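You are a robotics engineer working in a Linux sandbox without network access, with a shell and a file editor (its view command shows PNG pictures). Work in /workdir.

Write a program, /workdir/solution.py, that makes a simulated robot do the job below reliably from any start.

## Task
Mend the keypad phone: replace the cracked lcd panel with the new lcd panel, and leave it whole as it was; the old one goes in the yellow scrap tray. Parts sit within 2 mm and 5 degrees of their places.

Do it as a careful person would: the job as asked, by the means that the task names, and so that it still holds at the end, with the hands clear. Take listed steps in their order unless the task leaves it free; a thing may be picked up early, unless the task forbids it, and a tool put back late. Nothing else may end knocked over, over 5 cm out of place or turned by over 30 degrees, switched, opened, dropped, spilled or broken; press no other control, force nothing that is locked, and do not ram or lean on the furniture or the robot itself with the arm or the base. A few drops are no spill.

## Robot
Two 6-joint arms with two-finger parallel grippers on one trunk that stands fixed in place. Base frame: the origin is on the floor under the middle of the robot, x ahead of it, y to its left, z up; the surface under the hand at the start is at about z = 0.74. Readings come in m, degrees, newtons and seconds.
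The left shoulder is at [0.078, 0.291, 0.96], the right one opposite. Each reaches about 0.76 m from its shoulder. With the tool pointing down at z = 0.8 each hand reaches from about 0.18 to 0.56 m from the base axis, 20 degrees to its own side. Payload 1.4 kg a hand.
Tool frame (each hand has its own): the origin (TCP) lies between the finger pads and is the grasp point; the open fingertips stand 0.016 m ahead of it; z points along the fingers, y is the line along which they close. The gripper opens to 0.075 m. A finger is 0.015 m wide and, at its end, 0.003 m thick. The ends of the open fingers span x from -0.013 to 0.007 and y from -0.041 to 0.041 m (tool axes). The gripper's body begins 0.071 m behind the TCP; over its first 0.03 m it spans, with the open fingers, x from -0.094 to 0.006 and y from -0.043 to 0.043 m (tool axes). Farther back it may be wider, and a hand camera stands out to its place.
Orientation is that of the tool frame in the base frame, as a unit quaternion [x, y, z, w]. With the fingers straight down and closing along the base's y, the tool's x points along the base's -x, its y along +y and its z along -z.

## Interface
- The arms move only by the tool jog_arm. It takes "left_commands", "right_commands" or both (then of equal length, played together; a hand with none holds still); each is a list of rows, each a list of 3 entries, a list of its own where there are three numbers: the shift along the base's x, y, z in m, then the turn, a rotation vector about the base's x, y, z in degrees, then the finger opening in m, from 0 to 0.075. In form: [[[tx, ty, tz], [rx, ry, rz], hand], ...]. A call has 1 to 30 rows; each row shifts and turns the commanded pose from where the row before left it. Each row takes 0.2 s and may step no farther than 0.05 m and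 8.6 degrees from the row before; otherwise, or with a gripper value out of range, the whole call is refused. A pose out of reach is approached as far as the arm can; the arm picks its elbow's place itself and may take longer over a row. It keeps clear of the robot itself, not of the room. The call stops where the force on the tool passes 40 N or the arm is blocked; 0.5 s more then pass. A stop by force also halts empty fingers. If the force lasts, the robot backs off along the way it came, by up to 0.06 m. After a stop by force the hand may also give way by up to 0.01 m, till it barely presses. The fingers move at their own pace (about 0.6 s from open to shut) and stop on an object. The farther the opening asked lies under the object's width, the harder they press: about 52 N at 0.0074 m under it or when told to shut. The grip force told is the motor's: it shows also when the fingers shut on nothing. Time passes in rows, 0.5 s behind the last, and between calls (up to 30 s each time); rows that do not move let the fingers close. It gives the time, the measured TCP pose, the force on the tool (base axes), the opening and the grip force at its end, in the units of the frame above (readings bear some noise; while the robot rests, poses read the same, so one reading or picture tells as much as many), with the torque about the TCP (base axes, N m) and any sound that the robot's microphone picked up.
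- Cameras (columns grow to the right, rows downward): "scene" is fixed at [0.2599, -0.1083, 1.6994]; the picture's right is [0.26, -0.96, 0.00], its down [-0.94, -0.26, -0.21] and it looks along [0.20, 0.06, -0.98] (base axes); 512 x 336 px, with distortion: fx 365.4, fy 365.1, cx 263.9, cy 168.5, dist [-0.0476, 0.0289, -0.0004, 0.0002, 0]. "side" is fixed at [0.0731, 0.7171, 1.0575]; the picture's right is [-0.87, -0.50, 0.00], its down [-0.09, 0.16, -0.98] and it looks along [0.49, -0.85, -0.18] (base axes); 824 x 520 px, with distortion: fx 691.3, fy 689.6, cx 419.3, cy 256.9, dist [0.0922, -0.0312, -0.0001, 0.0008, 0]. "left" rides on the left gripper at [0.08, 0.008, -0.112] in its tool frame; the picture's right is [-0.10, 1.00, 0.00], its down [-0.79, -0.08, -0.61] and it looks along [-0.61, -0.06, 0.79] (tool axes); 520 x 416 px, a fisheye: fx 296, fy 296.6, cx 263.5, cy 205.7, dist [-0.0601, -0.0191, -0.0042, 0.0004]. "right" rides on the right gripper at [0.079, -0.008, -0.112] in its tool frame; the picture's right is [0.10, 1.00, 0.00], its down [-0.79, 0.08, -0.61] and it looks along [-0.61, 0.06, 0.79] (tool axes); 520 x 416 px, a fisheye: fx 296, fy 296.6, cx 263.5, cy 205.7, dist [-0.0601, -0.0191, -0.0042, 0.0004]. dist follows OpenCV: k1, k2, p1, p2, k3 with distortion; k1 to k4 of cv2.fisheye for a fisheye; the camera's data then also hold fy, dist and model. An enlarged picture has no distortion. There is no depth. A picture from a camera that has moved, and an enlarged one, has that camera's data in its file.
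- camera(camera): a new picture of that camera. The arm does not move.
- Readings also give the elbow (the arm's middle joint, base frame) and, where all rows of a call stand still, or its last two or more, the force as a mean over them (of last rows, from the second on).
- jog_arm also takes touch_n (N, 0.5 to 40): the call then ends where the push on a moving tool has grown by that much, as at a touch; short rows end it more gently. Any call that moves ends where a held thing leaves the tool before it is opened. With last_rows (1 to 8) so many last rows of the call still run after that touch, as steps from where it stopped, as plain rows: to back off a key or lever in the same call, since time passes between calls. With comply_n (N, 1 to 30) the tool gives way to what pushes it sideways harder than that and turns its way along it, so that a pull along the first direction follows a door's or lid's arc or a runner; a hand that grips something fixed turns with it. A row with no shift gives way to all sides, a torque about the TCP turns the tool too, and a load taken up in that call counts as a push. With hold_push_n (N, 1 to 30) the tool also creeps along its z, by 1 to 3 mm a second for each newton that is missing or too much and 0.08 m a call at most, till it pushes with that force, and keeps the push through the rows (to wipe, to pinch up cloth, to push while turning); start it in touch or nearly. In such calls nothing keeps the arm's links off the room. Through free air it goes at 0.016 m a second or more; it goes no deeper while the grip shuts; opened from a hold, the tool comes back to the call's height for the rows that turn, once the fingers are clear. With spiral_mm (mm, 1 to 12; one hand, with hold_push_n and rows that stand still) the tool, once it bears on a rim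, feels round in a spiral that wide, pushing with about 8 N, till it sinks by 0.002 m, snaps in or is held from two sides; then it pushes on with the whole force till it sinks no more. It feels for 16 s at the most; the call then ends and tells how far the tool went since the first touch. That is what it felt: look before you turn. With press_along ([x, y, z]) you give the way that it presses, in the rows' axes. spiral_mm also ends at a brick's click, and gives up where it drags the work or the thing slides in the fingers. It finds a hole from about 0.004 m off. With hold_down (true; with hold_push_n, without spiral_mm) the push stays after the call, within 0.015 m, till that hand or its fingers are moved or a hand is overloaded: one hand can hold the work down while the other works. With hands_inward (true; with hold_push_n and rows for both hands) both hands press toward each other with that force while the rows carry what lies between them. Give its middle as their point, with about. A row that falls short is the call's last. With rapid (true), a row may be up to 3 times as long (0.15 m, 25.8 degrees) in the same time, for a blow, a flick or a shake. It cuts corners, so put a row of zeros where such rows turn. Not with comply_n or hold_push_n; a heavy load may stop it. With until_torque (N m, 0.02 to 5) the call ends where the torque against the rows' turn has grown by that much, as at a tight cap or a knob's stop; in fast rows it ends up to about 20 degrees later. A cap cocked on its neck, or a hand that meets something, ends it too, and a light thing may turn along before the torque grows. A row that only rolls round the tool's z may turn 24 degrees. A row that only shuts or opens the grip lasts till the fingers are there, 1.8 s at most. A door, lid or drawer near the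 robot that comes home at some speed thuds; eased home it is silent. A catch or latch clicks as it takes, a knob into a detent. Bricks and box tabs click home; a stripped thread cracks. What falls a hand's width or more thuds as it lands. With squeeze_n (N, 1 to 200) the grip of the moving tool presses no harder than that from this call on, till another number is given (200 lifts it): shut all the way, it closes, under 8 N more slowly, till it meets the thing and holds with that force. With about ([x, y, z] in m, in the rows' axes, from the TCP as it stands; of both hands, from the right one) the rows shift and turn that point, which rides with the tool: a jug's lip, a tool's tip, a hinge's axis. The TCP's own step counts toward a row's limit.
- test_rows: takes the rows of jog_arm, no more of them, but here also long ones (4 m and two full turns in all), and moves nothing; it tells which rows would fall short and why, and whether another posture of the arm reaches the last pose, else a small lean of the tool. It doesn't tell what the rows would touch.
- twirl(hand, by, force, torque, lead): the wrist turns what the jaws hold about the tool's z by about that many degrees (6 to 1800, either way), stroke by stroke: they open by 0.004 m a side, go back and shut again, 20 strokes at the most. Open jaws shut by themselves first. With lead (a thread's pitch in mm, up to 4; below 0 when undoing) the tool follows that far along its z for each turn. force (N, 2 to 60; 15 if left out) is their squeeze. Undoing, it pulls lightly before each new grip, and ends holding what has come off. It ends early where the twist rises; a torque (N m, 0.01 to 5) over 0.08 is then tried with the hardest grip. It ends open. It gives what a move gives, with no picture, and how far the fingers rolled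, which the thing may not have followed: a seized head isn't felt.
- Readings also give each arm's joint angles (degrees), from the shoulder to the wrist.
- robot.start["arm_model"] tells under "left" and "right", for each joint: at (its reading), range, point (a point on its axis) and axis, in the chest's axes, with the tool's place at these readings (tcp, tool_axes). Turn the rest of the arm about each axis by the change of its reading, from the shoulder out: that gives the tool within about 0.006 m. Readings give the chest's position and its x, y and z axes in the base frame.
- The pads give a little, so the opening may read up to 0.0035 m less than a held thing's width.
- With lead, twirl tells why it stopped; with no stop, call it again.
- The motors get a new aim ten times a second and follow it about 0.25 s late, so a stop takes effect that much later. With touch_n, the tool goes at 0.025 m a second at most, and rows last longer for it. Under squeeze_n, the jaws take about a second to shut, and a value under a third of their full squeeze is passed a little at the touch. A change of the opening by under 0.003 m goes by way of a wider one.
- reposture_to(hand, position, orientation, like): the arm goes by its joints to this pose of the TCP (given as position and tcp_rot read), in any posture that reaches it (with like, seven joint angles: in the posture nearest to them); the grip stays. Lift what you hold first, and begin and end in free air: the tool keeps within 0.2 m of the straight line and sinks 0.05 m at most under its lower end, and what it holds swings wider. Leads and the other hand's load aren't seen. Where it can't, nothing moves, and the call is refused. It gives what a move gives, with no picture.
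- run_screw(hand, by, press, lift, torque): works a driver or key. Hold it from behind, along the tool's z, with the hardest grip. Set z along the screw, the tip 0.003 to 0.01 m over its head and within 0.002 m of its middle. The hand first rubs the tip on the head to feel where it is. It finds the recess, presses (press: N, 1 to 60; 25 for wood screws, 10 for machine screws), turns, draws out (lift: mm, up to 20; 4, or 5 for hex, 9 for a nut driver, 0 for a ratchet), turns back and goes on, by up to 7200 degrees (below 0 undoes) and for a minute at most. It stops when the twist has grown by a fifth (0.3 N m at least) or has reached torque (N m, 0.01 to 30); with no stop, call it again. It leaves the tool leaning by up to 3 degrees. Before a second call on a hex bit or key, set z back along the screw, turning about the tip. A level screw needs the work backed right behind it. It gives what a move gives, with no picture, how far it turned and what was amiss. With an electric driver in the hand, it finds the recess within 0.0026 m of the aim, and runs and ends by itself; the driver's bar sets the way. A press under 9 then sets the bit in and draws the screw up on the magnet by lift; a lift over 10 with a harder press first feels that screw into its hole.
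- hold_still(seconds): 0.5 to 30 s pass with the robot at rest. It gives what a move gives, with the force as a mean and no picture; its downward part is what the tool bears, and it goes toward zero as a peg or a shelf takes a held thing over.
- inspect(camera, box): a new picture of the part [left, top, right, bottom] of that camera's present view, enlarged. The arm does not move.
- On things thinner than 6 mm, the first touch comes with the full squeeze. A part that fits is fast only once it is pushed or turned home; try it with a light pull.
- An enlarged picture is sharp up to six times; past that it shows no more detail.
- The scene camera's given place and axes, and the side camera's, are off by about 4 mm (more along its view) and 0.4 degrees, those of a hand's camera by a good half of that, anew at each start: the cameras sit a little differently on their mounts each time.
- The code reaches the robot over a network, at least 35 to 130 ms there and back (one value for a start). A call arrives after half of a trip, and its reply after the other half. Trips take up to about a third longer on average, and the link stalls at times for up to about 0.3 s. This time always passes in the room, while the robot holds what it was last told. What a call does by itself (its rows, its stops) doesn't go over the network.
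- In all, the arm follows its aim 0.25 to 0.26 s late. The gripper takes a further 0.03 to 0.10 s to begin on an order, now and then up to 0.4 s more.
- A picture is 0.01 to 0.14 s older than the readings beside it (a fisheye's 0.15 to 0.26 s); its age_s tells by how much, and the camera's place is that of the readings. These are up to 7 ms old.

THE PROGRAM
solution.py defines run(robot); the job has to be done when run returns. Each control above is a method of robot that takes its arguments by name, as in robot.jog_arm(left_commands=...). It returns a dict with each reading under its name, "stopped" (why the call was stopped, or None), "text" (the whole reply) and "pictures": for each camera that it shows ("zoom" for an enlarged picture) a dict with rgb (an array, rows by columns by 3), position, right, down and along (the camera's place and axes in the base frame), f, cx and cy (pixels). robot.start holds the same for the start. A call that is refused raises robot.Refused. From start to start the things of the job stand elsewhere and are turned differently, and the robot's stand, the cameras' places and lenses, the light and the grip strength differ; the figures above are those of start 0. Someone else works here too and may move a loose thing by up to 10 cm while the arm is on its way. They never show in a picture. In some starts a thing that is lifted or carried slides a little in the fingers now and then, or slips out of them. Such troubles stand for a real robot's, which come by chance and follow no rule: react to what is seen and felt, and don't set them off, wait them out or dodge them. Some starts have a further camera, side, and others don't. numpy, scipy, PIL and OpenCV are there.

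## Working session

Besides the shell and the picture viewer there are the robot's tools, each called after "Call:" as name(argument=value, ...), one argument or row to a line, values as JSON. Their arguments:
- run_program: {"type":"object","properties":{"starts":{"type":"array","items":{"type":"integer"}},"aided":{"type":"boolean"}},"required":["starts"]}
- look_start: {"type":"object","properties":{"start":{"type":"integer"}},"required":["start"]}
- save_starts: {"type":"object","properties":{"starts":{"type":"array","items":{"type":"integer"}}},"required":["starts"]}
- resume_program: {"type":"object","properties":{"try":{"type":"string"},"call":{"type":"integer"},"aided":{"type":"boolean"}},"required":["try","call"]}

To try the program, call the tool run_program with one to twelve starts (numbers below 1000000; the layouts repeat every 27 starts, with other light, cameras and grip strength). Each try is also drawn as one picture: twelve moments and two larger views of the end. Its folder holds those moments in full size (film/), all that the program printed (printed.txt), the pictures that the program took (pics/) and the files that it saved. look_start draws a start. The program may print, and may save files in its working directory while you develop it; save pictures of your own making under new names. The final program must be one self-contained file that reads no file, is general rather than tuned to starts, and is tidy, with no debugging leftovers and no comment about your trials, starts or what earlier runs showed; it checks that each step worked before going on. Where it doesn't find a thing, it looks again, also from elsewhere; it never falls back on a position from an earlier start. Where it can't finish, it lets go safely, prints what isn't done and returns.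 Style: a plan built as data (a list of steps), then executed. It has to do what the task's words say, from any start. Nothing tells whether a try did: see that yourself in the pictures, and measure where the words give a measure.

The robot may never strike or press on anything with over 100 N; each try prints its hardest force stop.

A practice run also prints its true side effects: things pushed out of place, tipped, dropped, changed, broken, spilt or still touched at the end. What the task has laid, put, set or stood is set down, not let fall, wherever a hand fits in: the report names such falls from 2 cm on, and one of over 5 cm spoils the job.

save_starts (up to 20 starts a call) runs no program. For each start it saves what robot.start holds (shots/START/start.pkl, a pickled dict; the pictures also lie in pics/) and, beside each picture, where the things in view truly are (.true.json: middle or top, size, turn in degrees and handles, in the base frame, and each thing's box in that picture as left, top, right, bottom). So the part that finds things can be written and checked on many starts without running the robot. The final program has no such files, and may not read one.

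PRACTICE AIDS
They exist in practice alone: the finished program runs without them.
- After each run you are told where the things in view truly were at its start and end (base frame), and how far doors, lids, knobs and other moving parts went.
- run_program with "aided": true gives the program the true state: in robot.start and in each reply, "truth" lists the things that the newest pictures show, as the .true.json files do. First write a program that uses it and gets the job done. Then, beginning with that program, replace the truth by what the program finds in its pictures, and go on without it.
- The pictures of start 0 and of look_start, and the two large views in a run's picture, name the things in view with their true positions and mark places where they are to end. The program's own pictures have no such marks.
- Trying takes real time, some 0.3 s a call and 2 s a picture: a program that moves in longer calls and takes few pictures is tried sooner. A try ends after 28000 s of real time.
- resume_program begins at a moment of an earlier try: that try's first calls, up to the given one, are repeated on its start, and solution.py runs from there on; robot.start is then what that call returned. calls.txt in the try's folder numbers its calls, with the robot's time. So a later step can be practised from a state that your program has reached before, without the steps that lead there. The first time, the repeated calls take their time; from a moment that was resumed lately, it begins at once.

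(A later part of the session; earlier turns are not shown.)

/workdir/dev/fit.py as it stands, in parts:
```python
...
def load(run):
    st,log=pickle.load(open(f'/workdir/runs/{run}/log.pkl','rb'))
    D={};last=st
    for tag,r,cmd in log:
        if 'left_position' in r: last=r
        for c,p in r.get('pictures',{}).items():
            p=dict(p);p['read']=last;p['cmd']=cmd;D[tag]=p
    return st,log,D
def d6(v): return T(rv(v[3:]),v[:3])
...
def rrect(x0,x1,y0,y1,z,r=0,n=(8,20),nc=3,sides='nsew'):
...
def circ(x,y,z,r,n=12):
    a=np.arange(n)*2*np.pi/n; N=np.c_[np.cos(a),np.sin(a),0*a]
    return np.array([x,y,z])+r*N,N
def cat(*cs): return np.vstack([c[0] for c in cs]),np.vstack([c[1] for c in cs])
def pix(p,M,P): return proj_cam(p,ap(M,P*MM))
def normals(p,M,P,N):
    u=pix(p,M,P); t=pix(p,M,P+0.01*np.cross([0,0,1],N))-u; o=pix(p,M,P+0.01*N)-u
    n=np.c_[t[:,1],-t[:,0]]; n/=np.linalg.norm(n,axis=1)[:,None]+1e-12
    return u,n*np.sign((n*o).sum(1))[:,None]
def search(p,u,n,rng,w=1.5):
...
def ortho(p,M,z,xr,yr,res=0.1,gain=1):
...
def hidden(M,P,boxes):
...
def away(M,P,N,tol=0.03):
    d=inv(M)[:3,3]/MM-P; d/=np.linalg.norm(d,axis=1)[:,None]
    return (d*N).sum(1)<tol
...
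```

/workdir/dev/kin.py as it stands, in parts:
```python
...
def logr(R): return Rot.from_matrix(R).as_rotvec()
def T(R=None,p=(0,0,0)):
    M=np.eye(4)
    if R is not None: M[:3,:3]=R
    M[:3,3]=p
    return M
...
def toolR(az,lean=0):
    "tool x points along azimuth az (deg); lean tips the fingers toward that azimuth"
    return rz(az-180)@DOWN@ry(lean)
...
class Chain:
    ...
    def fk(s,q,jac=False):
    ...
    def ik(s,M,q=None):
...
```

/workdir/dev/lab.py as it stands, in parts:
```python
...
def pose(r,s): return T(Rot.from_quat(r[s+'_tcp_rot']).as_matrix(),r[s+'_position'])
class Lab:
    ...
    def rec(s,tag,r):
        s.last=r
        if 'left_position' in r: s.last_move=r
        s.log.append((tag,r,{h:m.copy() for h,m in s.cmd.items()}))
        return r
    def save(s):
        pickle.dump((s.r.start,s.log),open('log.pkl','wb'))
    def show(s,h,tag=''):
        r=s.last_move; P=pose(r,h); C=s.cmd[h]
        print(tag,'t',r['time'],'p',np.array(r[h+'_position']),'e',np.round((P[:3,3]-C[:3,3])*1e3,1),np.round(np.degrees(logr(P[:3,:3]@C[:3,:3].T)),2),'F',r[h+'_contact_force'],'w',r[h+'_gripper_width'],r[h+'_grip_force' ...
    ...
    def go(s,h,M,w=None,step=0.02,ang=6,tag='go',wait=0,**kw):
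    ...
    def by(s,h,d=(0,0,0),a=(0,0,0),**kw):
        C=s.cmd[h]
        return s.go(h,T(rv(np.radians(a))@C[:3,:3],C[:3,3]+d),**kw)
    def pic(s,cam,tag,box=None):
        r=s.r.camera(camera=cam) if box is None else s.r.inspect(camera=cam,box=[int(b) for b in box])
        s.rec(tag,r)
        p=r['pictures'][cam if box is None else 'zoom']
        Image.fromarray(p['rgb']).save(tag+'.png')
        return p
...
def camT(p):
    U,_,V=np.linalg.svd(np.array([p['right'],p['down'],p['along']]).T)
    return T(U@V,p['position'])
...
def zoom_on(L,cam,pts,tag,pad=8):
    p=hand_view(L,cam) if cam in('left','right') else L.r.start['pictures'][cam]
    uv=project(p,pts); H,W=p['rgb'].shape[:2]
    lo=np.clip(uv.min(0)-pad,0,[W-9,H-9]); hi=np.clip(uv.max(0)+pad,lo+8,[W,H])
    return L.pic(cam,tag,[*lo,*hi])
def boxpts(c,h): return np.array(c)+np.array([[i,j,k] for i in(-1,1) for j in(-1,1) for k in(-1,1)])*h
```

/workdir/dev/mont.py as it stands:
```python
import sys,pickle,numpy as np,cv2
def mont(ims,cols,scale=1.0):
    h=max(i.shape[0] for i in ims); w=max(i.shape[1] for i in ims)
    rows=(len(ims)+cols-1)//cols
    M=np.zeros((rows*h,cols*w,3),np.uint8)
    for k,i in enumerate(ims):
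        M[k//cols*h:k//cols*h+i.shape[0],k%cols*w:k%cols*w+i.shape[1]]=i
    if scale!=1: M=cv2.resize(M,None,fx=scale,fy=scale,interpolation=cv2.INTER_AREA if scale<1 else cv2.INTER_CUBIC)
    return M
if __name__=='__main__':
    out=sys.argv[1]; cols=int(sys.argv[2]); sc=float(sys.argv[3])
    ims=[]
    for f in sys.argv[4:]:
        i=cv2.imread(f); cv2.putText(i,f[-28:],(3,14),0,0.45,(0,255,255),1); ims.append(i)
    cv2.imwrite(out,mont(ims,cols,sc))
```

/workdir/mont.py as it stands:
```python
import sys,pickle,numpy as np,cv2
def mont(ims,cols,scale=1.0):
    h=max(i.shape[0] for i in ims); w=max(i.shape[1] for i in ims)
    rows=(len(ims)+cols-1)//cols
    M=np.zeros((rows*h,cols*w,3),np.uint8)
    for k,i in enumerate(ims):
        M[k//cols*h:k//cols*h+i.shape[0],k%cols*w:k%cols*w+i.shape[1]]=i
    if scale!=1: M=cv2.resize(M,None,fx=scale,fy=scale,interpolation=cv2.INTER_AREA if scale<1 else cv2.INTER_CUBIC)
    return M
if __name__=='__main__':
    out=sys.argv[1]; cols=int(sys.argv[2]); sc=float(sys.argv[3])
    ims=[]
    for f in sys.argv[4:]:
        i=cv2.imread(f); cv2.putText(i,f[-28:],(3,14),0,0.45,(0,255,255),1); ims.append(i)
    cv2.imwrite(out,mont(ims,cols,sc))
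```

View /workdir/v/o.jpg

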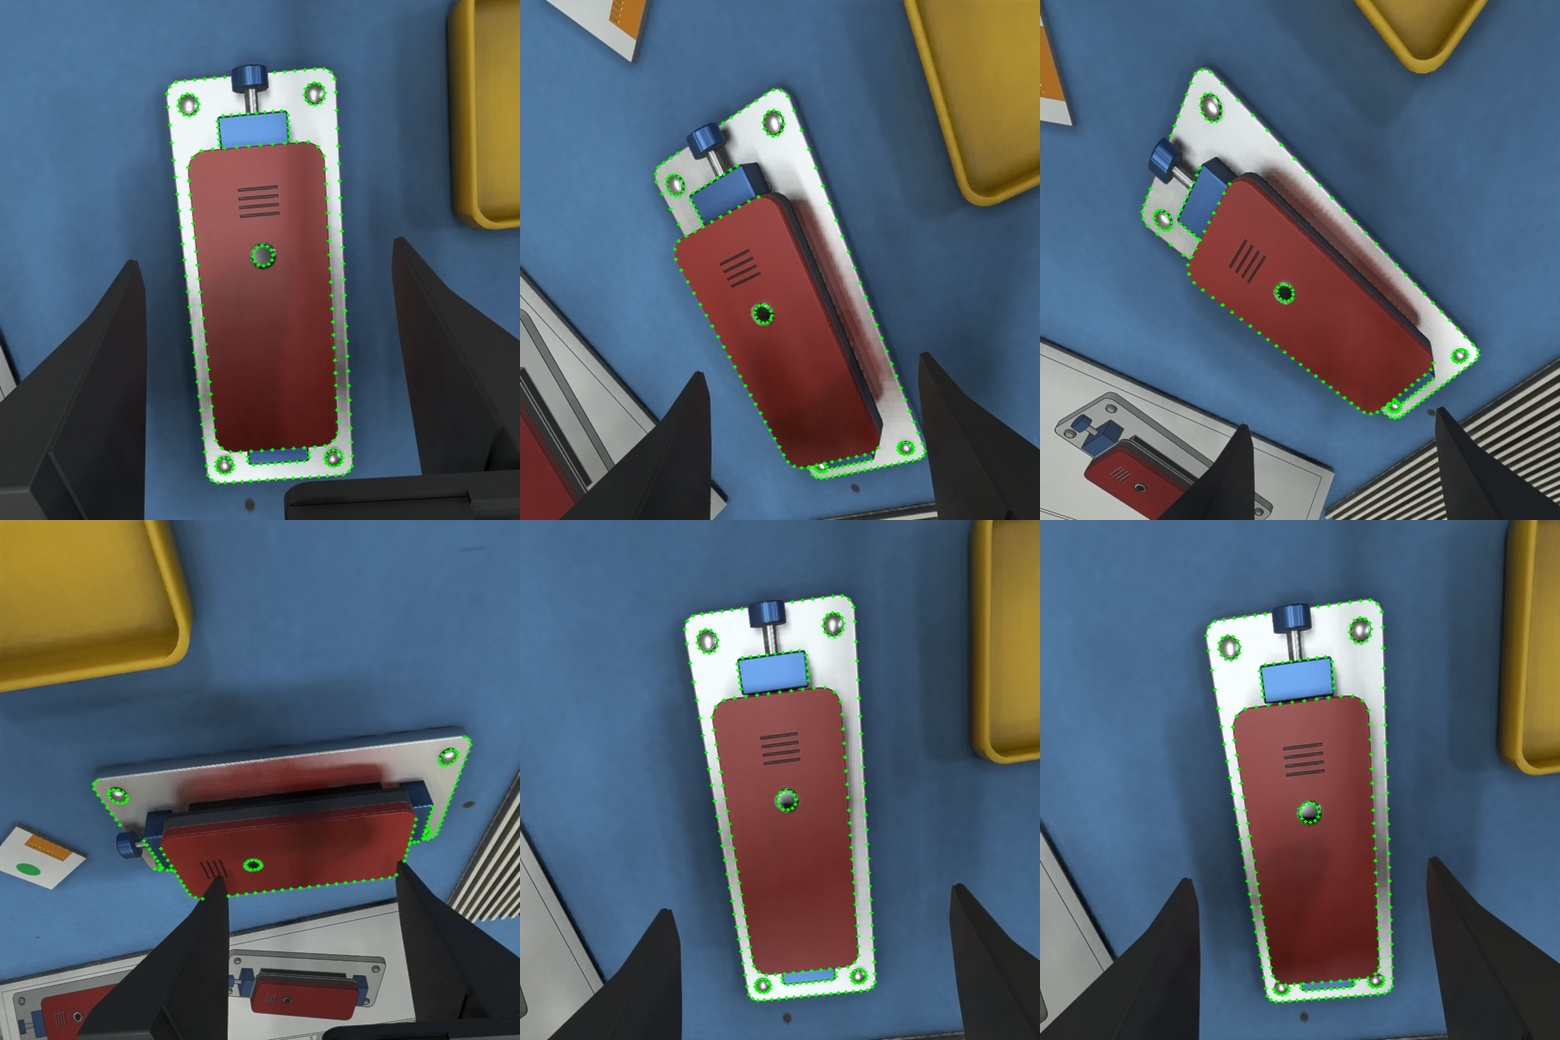

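```bash
cd /workdir; cat >> dev/lab.py <<'E'
def jrows(L,h,C,qs,w=None):
    "play joint targets as rows"
    if w is not None: L.w[h]=w
    rows=[]
    for q in qs:
        M=C.fk(q); c=L.cmd[h]
        rows.append([(M[:3,3]-c[:3,3]).tolist(),np.degrees(logr(M[:3,:3]@c[:3,:3].T)).tolist(),L.w[h]]); L.cmd[h]=M
    return rows
def jplay(L,h,C,qs,tag='j',**kw):
    rows=jrows(L,h,C,qs)
    for i in range(0,len(rows),30):
        r=L.rec(tag,L.r.jog_arm(**{h+'_commands':rows[i:i+30]},**kw))
    return r
def qread(C,r,h):
    return C.ik(pose(r,h),np.radians(np.array(r[h+'_joint angles'])[J]))[0]
E
cat > solution.py <<'E'
import sys; sys.path.insert(0,'/workdir/dev')
from lab import *
def run(robot):
    L=Lab(robot); h='left'; C=Chain(robot.start,h)
    y0=0.092
    F=np.array([0.53,y0,0.76])
    fix=boxpts(F+[0,0,-0.005],[0.036,0.088,0.012])
    L.go('right',T(toolR(180,0),[0.3,-0.25,0.95]))
    M=T(toolR(270,15),F+[0,0,0.09])
    L.go(h,M,wait=3)
    q0,_=C.ik(M,qread(C,L.last,h))
    sweep=np.r_[np.arange(0,2.51,0.25),np.arange(2.25,-2.51,-0.25),np.arange(-2.25,0.01,0.25)]
    k=0
    for j in range(6):
        for i,a in enumerate(sweep):
            q=q0.copy(); q[j]+=np.radians(a)
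            jplay(L,h,C,[q,q],tag=f's{j}')
            if i%5==0: zoom_on(L,h,fix,f'p{j}_{i}',14)
    rng=np.random.default_rng(0)
    d=np.radians([0.5,1.25,1.1,1.0,1.0,0.5])
    for mode in range(4):
      for t in range(5):
        q=q0+np.radians(rng.normal(0,1,6)*0.7)
        amp=np.linspace(1.6,0.5,28 if mode%2==0 else 14)
        qs=[q+d*a*(-1)**i*(1 if mode<2 else 1.5) for i,a in enumerate(amp) for _ in range(1 if mode%2==0 else 2)]+[q,q]
        r=jplay(L,h,C,qs,tag=f'd{mode}')
        print(mode,np.round(np.degrees(qread(C,r,h)-q),2),end=' '); L.show(h)
        zoom_on(L,h,fix,f'd{mode}_{t}',14)
    L.save()
E
```

```text
(no output)
```

Call:
run_program(
  starts=[0],
)

```text
start 0: the program crashed; ended at 265 s after 303 calls; force stops 0; side effects: none; picture: runs/006_start0/film.png
truly, at the start (base frame, m): new lcd panel middle [0.549, -0.059, 0.742], turned -57.0 degrees; front housing middle [0.53, 0.092, 0.768], turned -90.0 degrees; rear housing middle [0.53, 0.092, 0.772], turned -90.0 degrees; red back cover middle [0.53, 0.092, 0.777], turned -90.0 degrees; scrap tray top [0.396, 0.026, 0.744], turned 2.0 degrees; yellow scrap tray middle [0.396, 0.026, 0.752], turned 2.0 degrees; purple cell middle [0.455, -0.233, 0.772], turned 98.0 degrees; purple cell middle [0.505, -0.233, 0.772], turned -90.0 degrees; purple cell middle [0.455, -0.283, 0.772], turned 145.0 degrees; purple cell middle [0.505, -0.283, 0.772], turned -43.0 degrees; purple cell middle [0.455, -0.333, 0.772], turned -168.0 degrees; purple cell middle [0.505, -0.333, 0.772], turned 4.0 degrees; purple cell middle [0.455, -0.383, 0.772], turned -121.0 degrees; purple cell middle [0.505, -0.383, 0.772], turned 51.0 degrees; blue control board middle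 [0.59, -0.308, 0.755], turned -92.0 degrees
truly, at the end (base frame, m): new lcd panel middle [0.549, -0.059, 0.742], turned -57.0 degrees; front housing middle [0.53, 0.092, 0.768], turned -90.0 degrees; rear housing middle [0.53, 0.092, 0.772], turned -90.0 degrees; red back cover middle [0.53, 0.092, 0.777], turned -90.0 degrees; scrap tray top [0.396, 0.026, 0.744], turned 2.0 degrees; yellow scrap tray middle [0.396, 0.026, 0.752], turned 2.0 degrees; purple cell middle [0.455, -0.233, 0.772], turned 98.0 degrees; purple cell middle [0.455, -0.283, 0.772], turned 145.0 degrees; purple cell middle [0.455, -0.333, 0.772], turned -168.0 degrees; leaflet middle [0.769, -0.001, 0.873], turned -79.0 degrees; purple cell middle [0.455, -0.383, 0.772], turned -121.0 degrees; purple cell middle [0.505, -0.233, 0.772], turned -90.0 degrees; purple cell middle [0.505, -0.283, 0.772], turned -43.0 degrees; purple cell middle [0.505, -0.333, 0.772], turned 4.0 degrees; purple cell middle [0.505, -0.383, 0.772], turned 51.0 degrees; blue control board middle [0.59, -0.308, 0.755], turned -92.0 degrees
go t 2.4 p [ 0.2981 -0.2487  0.9467] e [-1.9  1.3 -3.3] [-0.46  1.15 -0.8 ] F [2.1, 1.1, 0.8] w 0.0745 0.0  
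go t 6.8 p [0.5264 0.0915 0.8548] e [-3.6 -0.5  4.8] [ 0.79 -0.55 -1.07] F [-4.9, 1.3, 0.3] w 0.075 0.0  
Traceback (most recent call last):
  File "solution.py", line 26, in run
    r=jplay(L,h,C,qs,tag=f'd{mode}')
  File "/workdir/dev/lab.py", line 82, in jplay
    r=L.rec(tag,L.r.jog_arm(**{h+'_commands':rows[i:i+30]},**kw))
                ~~~~~~~~~~~^^^^^^^^^^^^^^^^^^^^^^^^^^^^^^^^^^^^^
Refused: row 2 steps farther than a row can; nothing moved
```

```bash
cd /workdir; cat > solution.py <<'E'
import sys; sys.path.insert(0,'/workdir/dev')
from lab import *
def run(robot):
    L=Lab(robot)
    try: main(L,robot)
    finally: L.save()
def main(L,robot):
    h='left'; C=Chain(robot.start,h)
    y0=0.092
    F=np.array([0.53,y0,0.76])
    fix=boxpts(F+[0,0,-0.005],[0.036,0.088,0.012])
    L.go('right',T(toolR(180,0),[0.3,-0.25,0.95]))
    M=T(toolR(270,15),F+[0,0,0.09])
    L.go(h,M,wait=3)
    q0,_=C.ik(M,qread(C,L.last,h))
    sweep=np.r_[np.arange(0,2.51,0.25),np.arange(2.25,-2.51,-0.25),np.arange(-2.25,0.01,0.25)]
    k=0
    for j in range(6):
        for i,a in enumerate(sweep):
            q=q0.copy(); q[j]+=np.radians(a)
            jplay(L,h,C,[q,q],tag=f's{j}')
            if i%5==0: zoom_on(L,h,fix,f'p{j}_{i}',14)
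    rng=np.random.default_rng(0)
    d=np.radians([0.5,1.25,-1.1,-1.0,1.0,0.5])
    for mode in range(4):
      for t in range(5):
        q=q0+np.radians(rng.normal(0,1,6)*0.7)
        amp=np.linspace(1.6,0.5,28 if mode%2==0 else 14)
        qs=[q]+[q+d*a*(-1)**i*(1 if mode<2 else 1.5) for i,a in enumerate(amp) for _ in range(1 if mode%2==0 else 2)]+[q]
        r=jplay(L,h,C,qs,tag=f'd{mode}',rapid=True)
        print(mode,np.round(np.degrees(qread(C,r,h)-q),2),end=' '); L.show(h)
        zoom_on(L,h,fix,f'd{mode}_{t}',14)
E
```

```text
(no output)
```

Call:
run_program(
  starts=[0],
)

```text
start 0: the program ran to its end; ended at 401 s after 342 calls; force stops 0; side effects: none; picture: runs/007_start0/film.png
truly, at the start (base frame, m): new lcd panel middle [0.549, -0.059, 0.742], turned -57.0 degrees; front housing middle [0.53, 0.092, 0.768], turned -90.0 degrees; rear housing middle [0.53, 0.092, 0.772], turned -90.0 degrees; red back cover middle [0.53, 0.092, 0.777], turned -90.0 degrees; scrap tray top [0.396, 0.026, 0.744], turned 2.0 degrees; yellow scrap tray middle [0.396, 0.026, 0.752], turned 2.0 degrees; purple cell middle [0.455, -0.233, 0.772], turned 98.0 degrees; purple cell middle [0.505, -0.233, 0.772], turned -90.0 degrees; purple cell middle [0.455, -0.283, 0.772], turned 145.0 degrees; purple cell middle [0.505, -0.283, 0.772], turned -43.0 degrees; purple cell middle [0.455, -0.333, 0.772], turned -168.0 degrees; purple cell middle [0.505, -0.333, 0.772], turned 4.0 degrees; purple cell middle [0.455, -0.383, 0.772], turned -121.0 degrees; purple cell middle [0.505, -0.383, 0.772], turned 51.0 degrees; blue control board middle [0.59, -0.308, 0.755], turned -92.0 degrees
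truly, at the end (base frame, m): new lcd panel middle [0.549, -0.059, 0.742], turned -57.0 degrees; front housing middle [0.53, 0.092, 0.768], turned -90.0 degrees; rear housing middle [0.53, 0.092, 0.772], turned -90.0 degrees; red back cover middle [0.53, 0.092, 0.777], turned -90.0 degrees; scrap tray top [0.396, 0.026, 0.744], turned 2.0 degrees; yellow scrap tray middle [0.396, 0.026, 0.752], turned 2.0 degrees; purple cell middle [0.455, -0.233, 0.772], turned 98.0 degrees; purple cell middle [0.455, -0.283, 0.772], turned 145.0 degrees; purple cell middle [0.455, -0.333, 0.772], turned -168.0 degrees; leaflet middle [0.769, -0.001, 0.873], turned -79.0 degrees; purple cell middle [0.455, -0.383, 0.772], turned -121.0 degrees; purple cell middle [0.505, -0.233, 0.772], turned -90.0 degrees; purple cell middle [0.505, -0.283, 0.772], turned -43.0 degrees; purple cell middle [0.505, -0.333, 0.772], turned 4.0 degrees; purple cell middle [0.505, -0.383, 0.772], turned 51.0 degrees; blue control board middle [0.59, -0.308, 0.755], turned -92.0 degrees
7] F [-0.6, -1.2, -0.1] w 0.075 0.1  
0 [-0.1  -0.58  0.18 -0.11  0.23 -0.19]  t 291.1 p [0.5253 0.0909 0.8483] e [1.1 1.2 3.8] [ 0.08 -0.6  -0.07] F [-2.2, 0.4, 0.3] w 0.075 0.1  
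0 [-0.05 -0.02  0.16 -0.15  0.32 -0.  ]  t 298.0 p [0.5325 0.086  0.8518] e [ 0.3  1.2 -0.9] [ 0.31 -0.1   0.08] F [2.1, -0.5, 0.3] w 0.075 0.0  
1 [-0.11  0.04  0.79 -0.37  0.17 -0.  ]  t 305.0 p [0.5304 0.1002 0.8472] e [-1.8  1.8 -4.2] [0.27 0.41 0.12] F [0.7, 0.3, -0.7] w 0.075 0.1  
1 [-0.11  0.21  0.34 -0.17  0.18 -0.14]  t 311.8 p [0.5247 0.0968 0.8455] e [-0.9  1.7 -3.5] [ 0.26  0.28 -0.01] F [1.0, -0.9, 0.4] w 0.075 0.1  
1 [-0.04  0.42  0.44 -0.04  0.01  0.15]  t 318.6 p [0.5249 0.0883 0.8375] e [-2.4  1.1 -5.6] [0.23 0.82 0.19] F [-0.9, -0.2, -0.4] w 0.075 0.0  
1 [-0.04  0.67  0.29 -0.28  0.28  0.22]  t 325.4 p [0.5248 0.0831 0.834 ] e [-1.1  1.5 -7.4] [0.46 0.64 0.27] F [-1.8, 0.3, 0.3] w 0.075 0.1  
1 [-0.02  0.42 -0.25  0.19  0.1   0.12]  t 332.3 p [0.5284 0.0987 0.8447] e [-0.1  0.5 -2.5] [0.18 0.35 0.13] F [-0.1, 1.1, -0.2] w 0.075 0.0  
2 [ 0.03  0.54  0.47 -0.2   0.27  0.03]  t 339.1 p [0.5261 0.0968 0.8438] e [-2.3  1.  -7.1] [0.46 0.73 0.01] F [-1.1, -0.2, -0.5] w 0.075 0.0  
2 [ 0.08  0.05  0.22 -0.07  0.17 -0.12]  t 346.1 p [0.5272 0.0825 0.839 ] e [-1.1  0.  -1.7] [ 0.22  0.11 -0.18] F [-0.4, 0.0, -1.2] w 0.075 0.1  
2 [ 0.18  1.02  0.19 -0.13  0.32  0.1 ]  t 352.9 p [0.5233 0.0855 0.8387] e [ -2.8   0.  -10. ] [ 0.59  0.99 -0.06] F [-0.4, -0.4, -0.8] w 0.075 0.0  
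2 [ 0.09 -0.34  0.37 -0.4   0.29  0.3 ]  t 359.7 p [0.528  0.0914 0.8389] e [ 0.6 -0.1  0.8] [ 0.19 -0.35  0.22] F [0.6, 0.2, -0.2] w 0.075 0.0  
2 [-0.01  0.61  0.26 -0.12  0.17 -0.11]  t 366.6 p [0.5257 0.1005 0.8382] e [-1.9  1.  -6.5] [ 0.34  0.66 -0.09] F [0.4, 0.5, 0.0] w 0.075 0.0  
3 [-0.01  0.43 -0.47  0.56  0.25  0.02]  t 373.4 p [0.532  0.0947 0.84  ] e [-0.6  0.9 -2. ] [0.37 0.45 0.04] F [3.4, -0.3, 0.9] w 0.075 0.1  
3 [-0.01  0.73 -0.04  0.05  0.21  0.23]  t 380.3 p [0.5381 0.0907 0.8517] e [-0.9  1.  -6.5] [0.38 0.72 0.26] F [0.3, -0.1, -0.2] w 0.075 0.0  
3 [ 0.05  0.56  0.63 -0.35  0.09  0.27]  t 387.1 p [0.5299 0.0917 0.8469] e [-2.5  0.5 -7.7] [0.29 0.86 0.22] F [-2.3, 0.3, -1.2] w 0.075 0.1  
3 [-0.09  0.54  0.24  0.54  0.29  0.15]  t 393.9 p [0.5331 0.1071 0.8433] e [-3.6  2.5 -6.4] [0.58 1.26 0.25] F [1.1, -0.2, -1.0] w 0.075 0.0  
3 [-0.03  0.41  0.01  0.1   0.31  0.17]  t 400.8 p [0.5231 0.0923 0.8447] e [-0.8  1.3 -4. ] [0.44 0.47 0.21] F [3.0, -1.1, 0.0] w 0.075 0.0
```

```bash
cd /workdir; cat >> dev/fit.py <<'E'
FIX=cat(rrect(-33.55,33.55,-87.55,87.55,8,5.8,(14,24)),*[circ(x,y,9.8,4) for x in(-25,25) for y in(-78,78)],
      rrect(-13,13,-70,-58,25.9,0,(8,5),0,'swe'),rrect(-13,13,58,70,25.9,0,(8,5),0,'nwe'))
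COVER=rrect(-24,24,-57,57,39.56,7.3)
def track(p,M,P,N,rngs=(12,8,5,3,2,2),keep=None):
    for rng in rngs:
        u,n=normals(p,M,P,N); e,ok=search(p,u,n,rng)
        if keep: ok&=keep(M)
        def res(x): return np.r_[((pix(p,M@d6(x*1e-3),P[ok])-e[ok])*n[ok]).sum(1),x*0.003]
        o=least_squares(res,np.zeros(6),loss='cauchy',f_scale=max(0.3,rng/6),max_nfev=12); M=M@d6(o.x*1e-3)
    return M,(np.abs(o.fun[:-6])<0.6).sum()/len(P)
def track_fix(p,M,top=39.5,extra=None,rngs=(12,8,5,3,2,2)):
    P,N=FIX if extra is None else cat(FIX,extra)
    def keep(M):
        v=away(M,P,N,0.1)|(P[:,2]==9.8)|((P[:,2]<10)&away(M,P,N,0.5))
        return v&~hidden(M,P,[([-24.5,-57.5,24],[24.5,57.5,top]),([-14,-70,9],[14,70,25.5]),([-7,-88,12],[7,-70,28])])
    return track(p,M,P,N,rngs,keep)
E
cat > dev/plot.py <<'E'
import numpy as np,cv2
COL=[(255,0,0),(0,140,0),(0,0,255),(200,0,200),(0,150,200),(0,0,0),(150,150,0)]
def plot(series,title='',size=(500,300),lines=True):
    W,H=size; im=np.full((H,W,3),255,np.uint8)
    X=np.concatenate([s[0] for s in series]);Y=np.concatenate([s[1] for s in series])
    x0,x1,y0,y1=X.min(),X.max()+1e-9,Y.min(),Y.max()+1e-9
    f=lambda x,y:(int(45+(x-x0)/(x1-x0)*(W-55)),int(H-20-(y-y0)/(y1-y0)*(H-40)))
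    for t in np.linspace(0,1,5):
        y=y0+t*(y1-y0);x=x0+t*(x1-x0)
        cv2.line(im,f(x0,y),f(x1,y),(225,)*3);cv2.putText(im,f'{y:.2f}',(0,f(x0,y)[1]+4),0,.38,(0,0,0))
        cv2.putText(im,f'{x:.1f}',(f(x,y0)[0]-12,H-4),0,.38,(0,0,0))
    for (x,y),c in zip(series,COL*3):
        p=[f(a,b) for a,b in zip(x,y)]
        for a in p: cv2.circle(im,a,2,c,-1)
        if lines:
            for a,b in zip(p,p[1:]): cv2.line(im,a,b,c,1,cv2.LINE_AA)
    cv2.putText(im,title,(50,14),0,.5,(0,0,0)); return im
E
cat > dev/t5.py <<'E'
import sys; sys.path.insert(0,'/workdir/dev')
from fit import *
from plot import plot
from mont import mont
np.set_printoptions(precision=2,suppress=True,linewidth=170,floatmode='fixed')
st,log,D=load('007_start0'); h='left'; C=Chain(st,h)
ims=[];E=[];TAU=[]
for j in range(6):
    qc=[];qm=[]
    for tag,r,cmd in log:
        if tag==f's{j}':
            q=qread(C,r,h); qm.append(np.degrees(q)); qc.append(np.degrees(C.ik(cmd[h],q)[0]))
            TAU.append(C.fk(q,True)[1].T@np.r_[r[h+'_contact_force'],r[h+'_moment']]);E.append(qm[-1]-qc[-1])
    qc=np.array(qc);qm=np.array(qm)
    ims.append(plot([(qc[:,j]-qc[0,j],qm[:,j]-qc[0,j])],f'j{j}'))
E=np.radians(E);TAU=np.array(TAU)
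for j in range(6): print(j,np.polyfit(E[:,j],TAU[:,j],1),np.std(TAU[:,j]-np.polyval(np.polyfit(E[:,j],TAU[:,j],1),E[:,j])))
F=T(None,[0.53,0.092,0.74]); E0=T(rv(np.radians([-3.1,-1.1,0])),[0,-0.004,0.002])
rec=[]
for k,p in D.items():
    M,q=track_fix(p,inv(camT(p))@F@E0,extra=COVER)
    tip=pose(p['read'],h)@T(None,[0,0,0.016]); ct=inv(camT(p))@tip
    true=F@inv(M)@ct
    rec.append(np.r_[(true[:3,3]-tip[:3,3])*1e3,np.degrees(logr(true[:3,:3]@tip[:3,:3].T)),q])
rec=np.array(rec);x=np.arange(len(rec))
print(rec.mean(0),rec.std(0))
ims.append(plot([(x,rec[:,i]-rec[:,i].mean()) for i in range(3)],'tip err mm xyz (b,g,r)'));ims.append(plot([(x,rec[:,i]-rec[:,i].mean()) for i in range(3,6)],'rot err'))
ims.append(plot([(np.arange(len(E)),np.degrees(E[:,i])) for i in (1,2,3)],'e j1 j2 j3'))
cv2.imwrite('/workdir/v/o.png',mont(ims,3))
E
python3 dev/t5.py
```

```text
0 [31.98  0.03] 0.33631630072322366
1 [2.62 0.08] 0.3887884908240661
2 [70.01 -0.28] 0.5098570839326781
3 [17.49  0.22] 0.4471300683630542
4 [3.05 0.01] 0.09771148538883756
5 [ 2.10 -0.03] 0.09498036649226503
[ 2.13  1.42 -3.29  3.09  1.19  0.26  0.90] [0.50 0.89 0.47 0.05 0.08 0.11 0.02]
```

View /workdir/v/o.png

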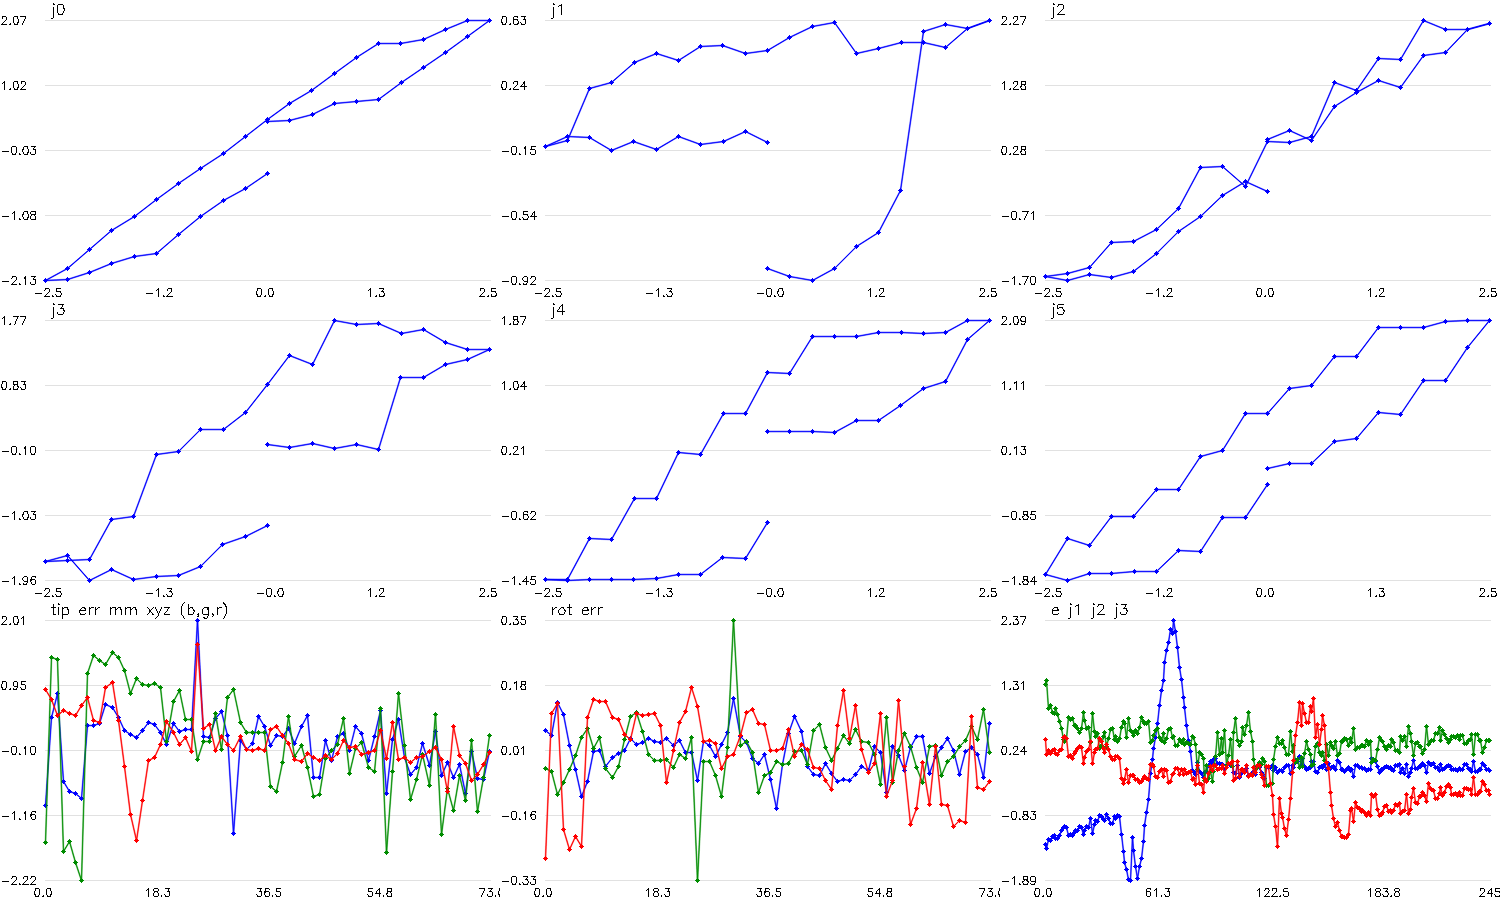

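```bash
cd /workdir; cat >> dev/fit.py <<'E'
def find_fix(p,F,extra=None,top=39.5,n=25,seed=0):
    g=np.random.default_rng(seed); best=(None,-1); c=camT(p)
    for i in range(n):
        E=d6(np.r_[g.normal(0,0.004,3),g.normal(0,0.03,3)])
        M,q=track_fix(p,inv(c)@F@E,top,extra,(24,16,10,6,3,2))
        if q>best[1]: best=(M,q)
        if q>0.75: break
    return best
E
cat > dev/t6.py <<'E'
import sys; sys.path.insert(0,'/workdir/dev')
from fit import *
from mont import mont
st,log,D=load('005_start0')
F=T(None,[0.53,0.092,0.74])
Mr,q=find_fix(D['right_fix'],F,COVER);print(q); E=inv(F)@camT(D['right_fix'])@Mr; print(E[:3,3],np.degrees(logr(E[:3,:3])))
Ml,q=find_fix(D['z1'],F,COVER);print(q)
CT=inv(camT(st['pictures']['left']))@pose(st,'left'); print(CT,inv(CT))
toolF=inv(Ml)@CT
# tool frame relabelled so that planes y=const are z=const:  (X,Y,Z)=(z,x,y)
S=T(np.array([[0,1,0],[0,0,1],[1,0,0.]]))
ims=[ortho(D['right_f'],Mr@toolF@S,z,(-20,25),(-30,15),0.1,2) for z in (37.5,40.5,-37.5)]
ims+=[ortho(D['fing'],CT@S,z,(-20,25),(-30,15),0.1,2) for z in (37.5,-37.5)]
cv2.imwrite('/workdir/v/o.jpg',mont(ims,3))
E
python3 dev/t6.py
```

```text
0.36666666666666664
[-0.0008 -0.0007 -0.0061] [-2.4661  1.9283  2.1297]
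0.8791666666666667
[[-0.0985  0.9951 -0.0002  0.    ]
 [-0.7856 -0.0779 -0.6138 -0.0061]
 [-0.6108 -0.0603  0.7895  0.1372]
 [ 0.      0.      0.      1.    ]] [[-0.0985 -0.7856 -0.6108  0.079 ]
 [ 0.9951 -0.0779 -0.0603  0.0078]
 [-0.0002 -0.6138  0.7895 -0.1121]
 [ 0.      0.      0.      1.    ]]
```

View /workdir/v/o.jpg

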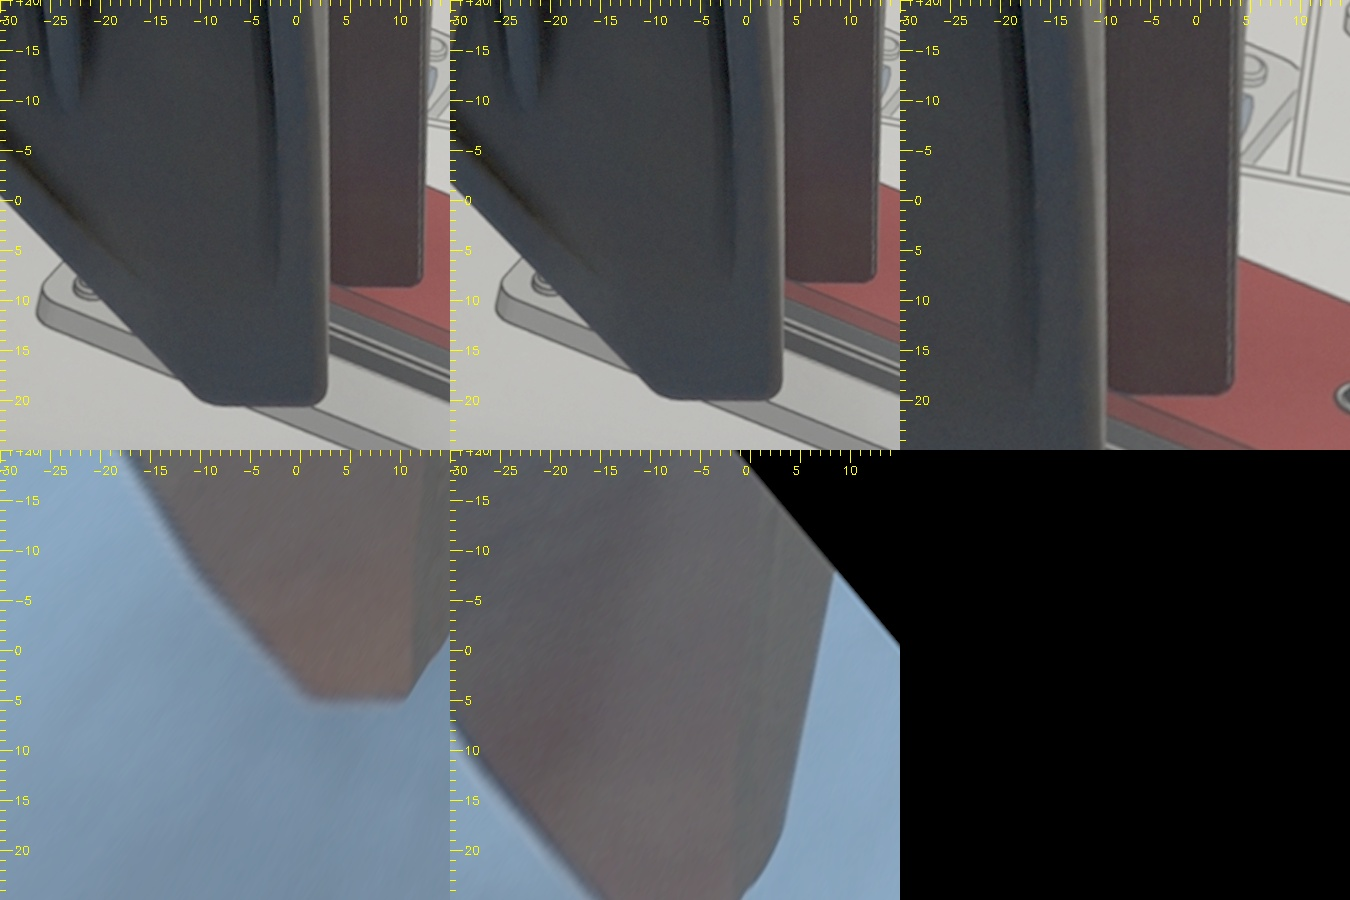

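```bash
cd /workdir; cat >> dev/lab.py <<'E'
from scipy.optimize import least_squares
def qread(C,r,h):
    q0=np.radians(np.array(r[h+'_joint angles'])[J]); P=pose(r,h); G,Jc=C.fk(q0,True)
    e=np.r_[P[:3,3]-G[:3,3],logr(P[:3,:3]@G[:3,:3].T)]
    W=np.r_[[1/1e-4]*3,[1/1e-3]*3]
    A=np.vstack([Jc*W[:,None],np.eye(6)/5e-4])
    return q0+np.linalg.lstsq(A,np.r_[e*W,np.zeros(6)],rcond=None)[0]
E
cat > solution.py <<'E'
import sys; sys.path.insert(0,'/workdir/dev')
from lab import *
np.set_printoptions(precision=2,floatmode='fixed')
def run(robot):
    L=Lab(robot)
    try: main(L,robot)
    finally: L.save()
def main(L,robot):
    h='left'; C=Chain(robot.start,h)
    y0=0.092
    F=np.array([0.53,y0,0.76])
    fix=boxpts(F+[0,0,-0.005],[0.036,0.088,0.012])
    L.go('right',T(toolR(180,0),[0.2,-0.3,0.85]))
    L.go('left',T(toolR(180,0),[0.22,0.2,0.85]))
    for w in (0.075,0.06,0.048,0.036,0.02,0.0):
        L.by('left',w=w,wait=3)
        L.pic('left',f'fl{int(w*1000)}',[170,130,370,330])
        if w in(0.075,0.036):
            L.by('right',w=w,wait=3);L.pic('right',f'fr{int(w*1000)}',[160,130,360,330])
    L.by('left',w=0.06)
    M=T(toolR(270,15),F+[0,0,0.07])
    L.go(h,M,wait=1)
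    q0,_=C.ik(M,qread(C,L.last,h))
    rng=np.random.default_rng(0)
    for mode,(d,n) in enumerate([([2,-5,-5,5,3,2],3),([2,-5,-5,5,3,2],8),([2,-5,5,-5,3,2],5)]):
      d=np.radians(d)
      for t in range(6):
        q=q0+np.radians(rng.normal(0,1,6)*0.15)
        qs=[q+d*a for a in [0.5,1,1,*np.linspace(1,0,n+1)[1:]]]+[q]
        r=jplay(L,h,C,qs,tag=f'd{mode}')
        print(mode,np.round(np.degrees(qread(C,r,h)-q),2),(pose(r,h)[:3,3]-C.fk(q)[:3,3])*1e3,end=' ')
        zoom_on(L,h,fix,f'd{mode}_{t}',14)
        r=jplay(L,h,C,[q],tag='w')
        print('then',(pose(r,h)[:3,3]-C.fk(q)[:3,3])*1e3)
E
```

```text
(no output)
```

Call:
run_program(
  starts=[0],
)

```text
start 0: the program ran to its end; ended at 88 s after 74 calls; force stops 0; side effects: none; picture: runs/008_start0/film.png
truly, at the start (base frame, m): new lcd panel middle [0.549, -0.059, 0.742], turned -57.0 degrees; front housing middle [0.53, 0.092, 0.768], turned -90.0 degrees; rear housing middle [0.53, 0.092, 0.772], turned -90.0 degrees; red back cover middle [0.53, 0.092, 0.777], turned -90.0 degrees; scrap tray top [0.396, 0.026, 0.744], turned 2.0 degrees; yellow scrap tray middle [0.396, 0.026, 0.752], turned 2.0 degrees; purple cell middle [0.455, -0.233, 0.772], turned 98.0 degrees; purple cell middle [0.505, -0.233, 0.772], turned -90.0 degrees; purple cell middle [0.455, -0.283, 0.772], turned 145.0 degrees; purple cell middle [0.505, -0.283, 0.772], turned -43.0 degrees; purple cell middle [0.455, -0.333, 0.772], turned -168.0 degrees; purple cell middle [0.505, -0.333, 0.772], turned 4.0 degrees; purple cell middle [0.455, -0.383, 0.772], turned -121.0 degrees; purple cell middle [0.505, -0.383, 0.772], turned 51.0 degrees; blue control board middle [0.59, -0.308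, 0.755], turned -92.0 degrees
truly, at the end (base frame, m): new lcd panel middle [0.549, -0.059, 0.742], turned -57.0 degrees; front housing middle [0.53, 0.092, 0.768], turned -90.0 degrees; rear housing middle [0.53, 0.092, 0.772], turned -90.0 degrees; red back cover middle [0.53, 0.092, 0.777], turned -90.0 degrees; scrap tray top [0.396, 0.026, 0.744], turned 2.0 degrees; yellow scrap tray middle [0.396, 0.026, 0.752], turned 2.0 degrees; leaflet middle [0.769, -0.001, 0.873], turned -79.0 degrees; purple cell middle [0.455, -0.283, 0.772], turned 145.0 degrees; purple cell middle [0.455, -0.233, 0.772], turned 98.0 degrees; purple cell middle [0.455, -0.333, 0.772], turned -168.0 degrees; purple cell middle [0.455, -0.383, 0.772], turned -121.0 degrees; purple cell middle [0.505, -0.283, 0.772], turned -43.0 degrees; purple cell middle [0.505, -0.233, 0.772], turned -90.0 degrees; purple cell middle [0.505, -0.333, 0.772], turned 4.0 degrees; purple cell middle [0.505, -0.383, 0.772], turned 51.0 degrees; blue control board middle [0.59, -0.308, 0.755], turned -92.0 degrees
2 0.00] F [2.2, -2.7, -0.5] w 0.075 0.0  
go t 8.2 p [ 0.22 -0.26  0.87] e [19.20 36.70 18.30] [-0.46  0.57  0.11] F [2.9, 2.0, 1.3] w 0.0745 0.0  
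go t 10.0 p [0.22 0.20 0.85] e [-1.30 -0.40 -0.10] [0.69 0.92 0.00] F [1.2, -2.1, -0.4] w 0.0599 0.2  
go t 11.8 p [0.22 0.20 0.85] e [-1.30 -0.40 -0.10] [0.69 0.80 0.11] F [2.0, -1.3, 0.0] w 0.0481 0.1  
go t 13.7 p [0.22 0.20 0.85] e [-1.40 -0.30 -0.10] [0.69 0.92 0.11] F [1.3, -0.7, 0.0] w 0.036 0.1  
go t 15.5 p [ 0.22 -0.26  0.87] e [18.80 35.80 18.00] [-0.46  0.69 -0.11] F [1.0, 1.2, 0.5] w 0.0359 0.1  
go t 17.3 p [0.22 0.20 0.85] e [-1.50 -0.20 -0.20] [0.69 0.92 0.11] F [1.8, -1.2, -0.3] w 0.02 0.1  
go t 19.1 p [0.22 0.20 0.85] e [-1.70  0.10 -0.10] [0.69 0.92 0.11] F [1.8, -0.8, -0.2] w 0.0002 39.7  
go t 20.5 p [0.22 0.20 0.85] e [-1.60  0.20 -0.10] [0.69 0.92 0.11] F [0.5, -2.2, -0.8] w 0.06 0.0  
go t 24.7 p [0.53 0.09 0.84] e [ 0.70 -0.60  6.40] [ 0.70 -1.77 -0.99] F [-6.0, 1.0, 0.5] w 0.06 0.0  
0 [ 0.39 -1.03 -0.69  0.86  1.25  0.85] [ 2.36 -0.57  9.98] then [ 2.56 -0.77  9.68]
0 [ 0.25 -1.14 -0.67  0.65  0.87  0.70] [ 3.48 -0.72 11.38] then [ 3.38 -0.62 11.18]
0 [ 0.46 -1.44 -0.25  0.79  0.98  0.94] [ 0.96 -1.61 11.66] then [ 0.96 -1.81 11.66]
0 [ 0.35 -1.54  0.24  0.34  0.91  0.65] [ 0.79 -0.81 10.39] then [ 1.09 -1.21 10.59]
0 [ 0.50 -1.82  0.31  0.47  1.18  0.86] [ 0.40 -1.35 12.13] then [ 0.90 -1.55 12.13]
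0 [ 0.30 -1.64  0.34  0.35  1.08  0.75] [ 0.91  0.14 10.60] then [ 0.81  0.14 10.50]
1 [ 0.50 -1.15  0.33  0.34  1.09  0.67] [-0.92 -1.18  6.42] then [-1.02 -1.08  6.02]
1 [ 0.55 -1.87  0.36  0.12  0.97  0.92] [ 1.21 -2.57 12.88] then [ 0.31 -2.17  9.38]
1 [ 0.52 -1.21  0.46  0.44  1.11  0.81] [-1.68 -1.09  6.35] then [-1.68 -1.09  6.05]
1 [ 0.44 -1.47 -0.45  0.55  0.95  1.00] [ 3.04 -2.05 13.10] then [ 2.24 -1.75 11.20]
1 [ 0.36 -1.72  0.37  0.34  0.87  0.64] [ 0.44 -0.91 11.48] then [ 0.24 -1.01 11.48]
1 [ 0.44 -1.91  0.22  0.39  0.90  0.89] [ 1.33 -1.68 13.79] then [ 1.43 -1.78 13.69]
2 [ 0.45 -1.52  1.48 -1.21  1.00  0.75] [ 0.37 -1.31  5.07] then [ 0.27 -1.41  5.17]
2 [ 0.51 -1.66  1.18 -0.93  1.06  0.75] [ 0.94 -1.81  7.56] then [ 0.84 -1.91  7.66]
2 [ 0.46 -1.46  1.10 -0.79  1.11  0.76] [ 0.56 -1.14  5.94] then [ 0.96 -1.64  6.74]
2 [ 0.40 -1.56  1.32 -1.09  0.96  0.81] [ 0.89 -1.20  6.20] then [ 0.79 -1.30  6.20]
2 [ 0.46 -1.63  1.04 -1.00  1.04  0.84] [ 1.98 -1.69  8.00] then [ 1.98 -1.79  8.10]
2 [ 0.32 -2.01  1.94 -1.43  1.01  0.80] [ 0.57 -0.12  7.11] then [ 0.47 -0.32  6.91]
```

```bash
cd /workdir; cat > solution.py <<'E'
import sys; sys.path.insert(0,'/workdir/dev')
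from lab import *
np.set_printoptions(precision=2,floatmode='fixed')
def run(robot):
    L=Lab(robot)
    try: main(L,robot)
    finally: L.save()
def main(L,robot):
    h='left'; C=Chain(robot.start,h)
    y0=0.092
    F=np.array([0.53,y0,0.76])
    M=T(toolR(270,15),F+[0,0,0.12])
    L.go(h,M,wait=1)
    q0=qread(C,L.last,h)
    rng=np.random.default_rng(0)
    lo=np.array([0.3,1.0,0.5,0.6,0.6,0.4]);hi=np.array([1.3,3.4,2.4,2.6,2.4,1.8])
    out=[]
    for t in range(150):
        q=qread(C,L.last,h)
        s=np.where(np.abs(q-q0)>np.radians(0.7),np.sign(q0-q),rng.choice([-1,1],6))
        A=s*rng.uniform(lo,hi)
        if t>=75: A*=np.eye(6)[t%5]
        jplay(L,h,C,[q+np.radians(A),q],rapid=True)
        out.append((A,np.degrees(qread(C,L.last,h)-q)))
    pickle.dump(out,open('pulse.pkl','wb'))
    print('done')
E
cd runs/008_start0;  python3 ../../mont.py ../../v/m.jpg 3 1 fl75.png fl48.png fl36.png fl20.png fl0.png fr75.png
```

```text
(no output)
```

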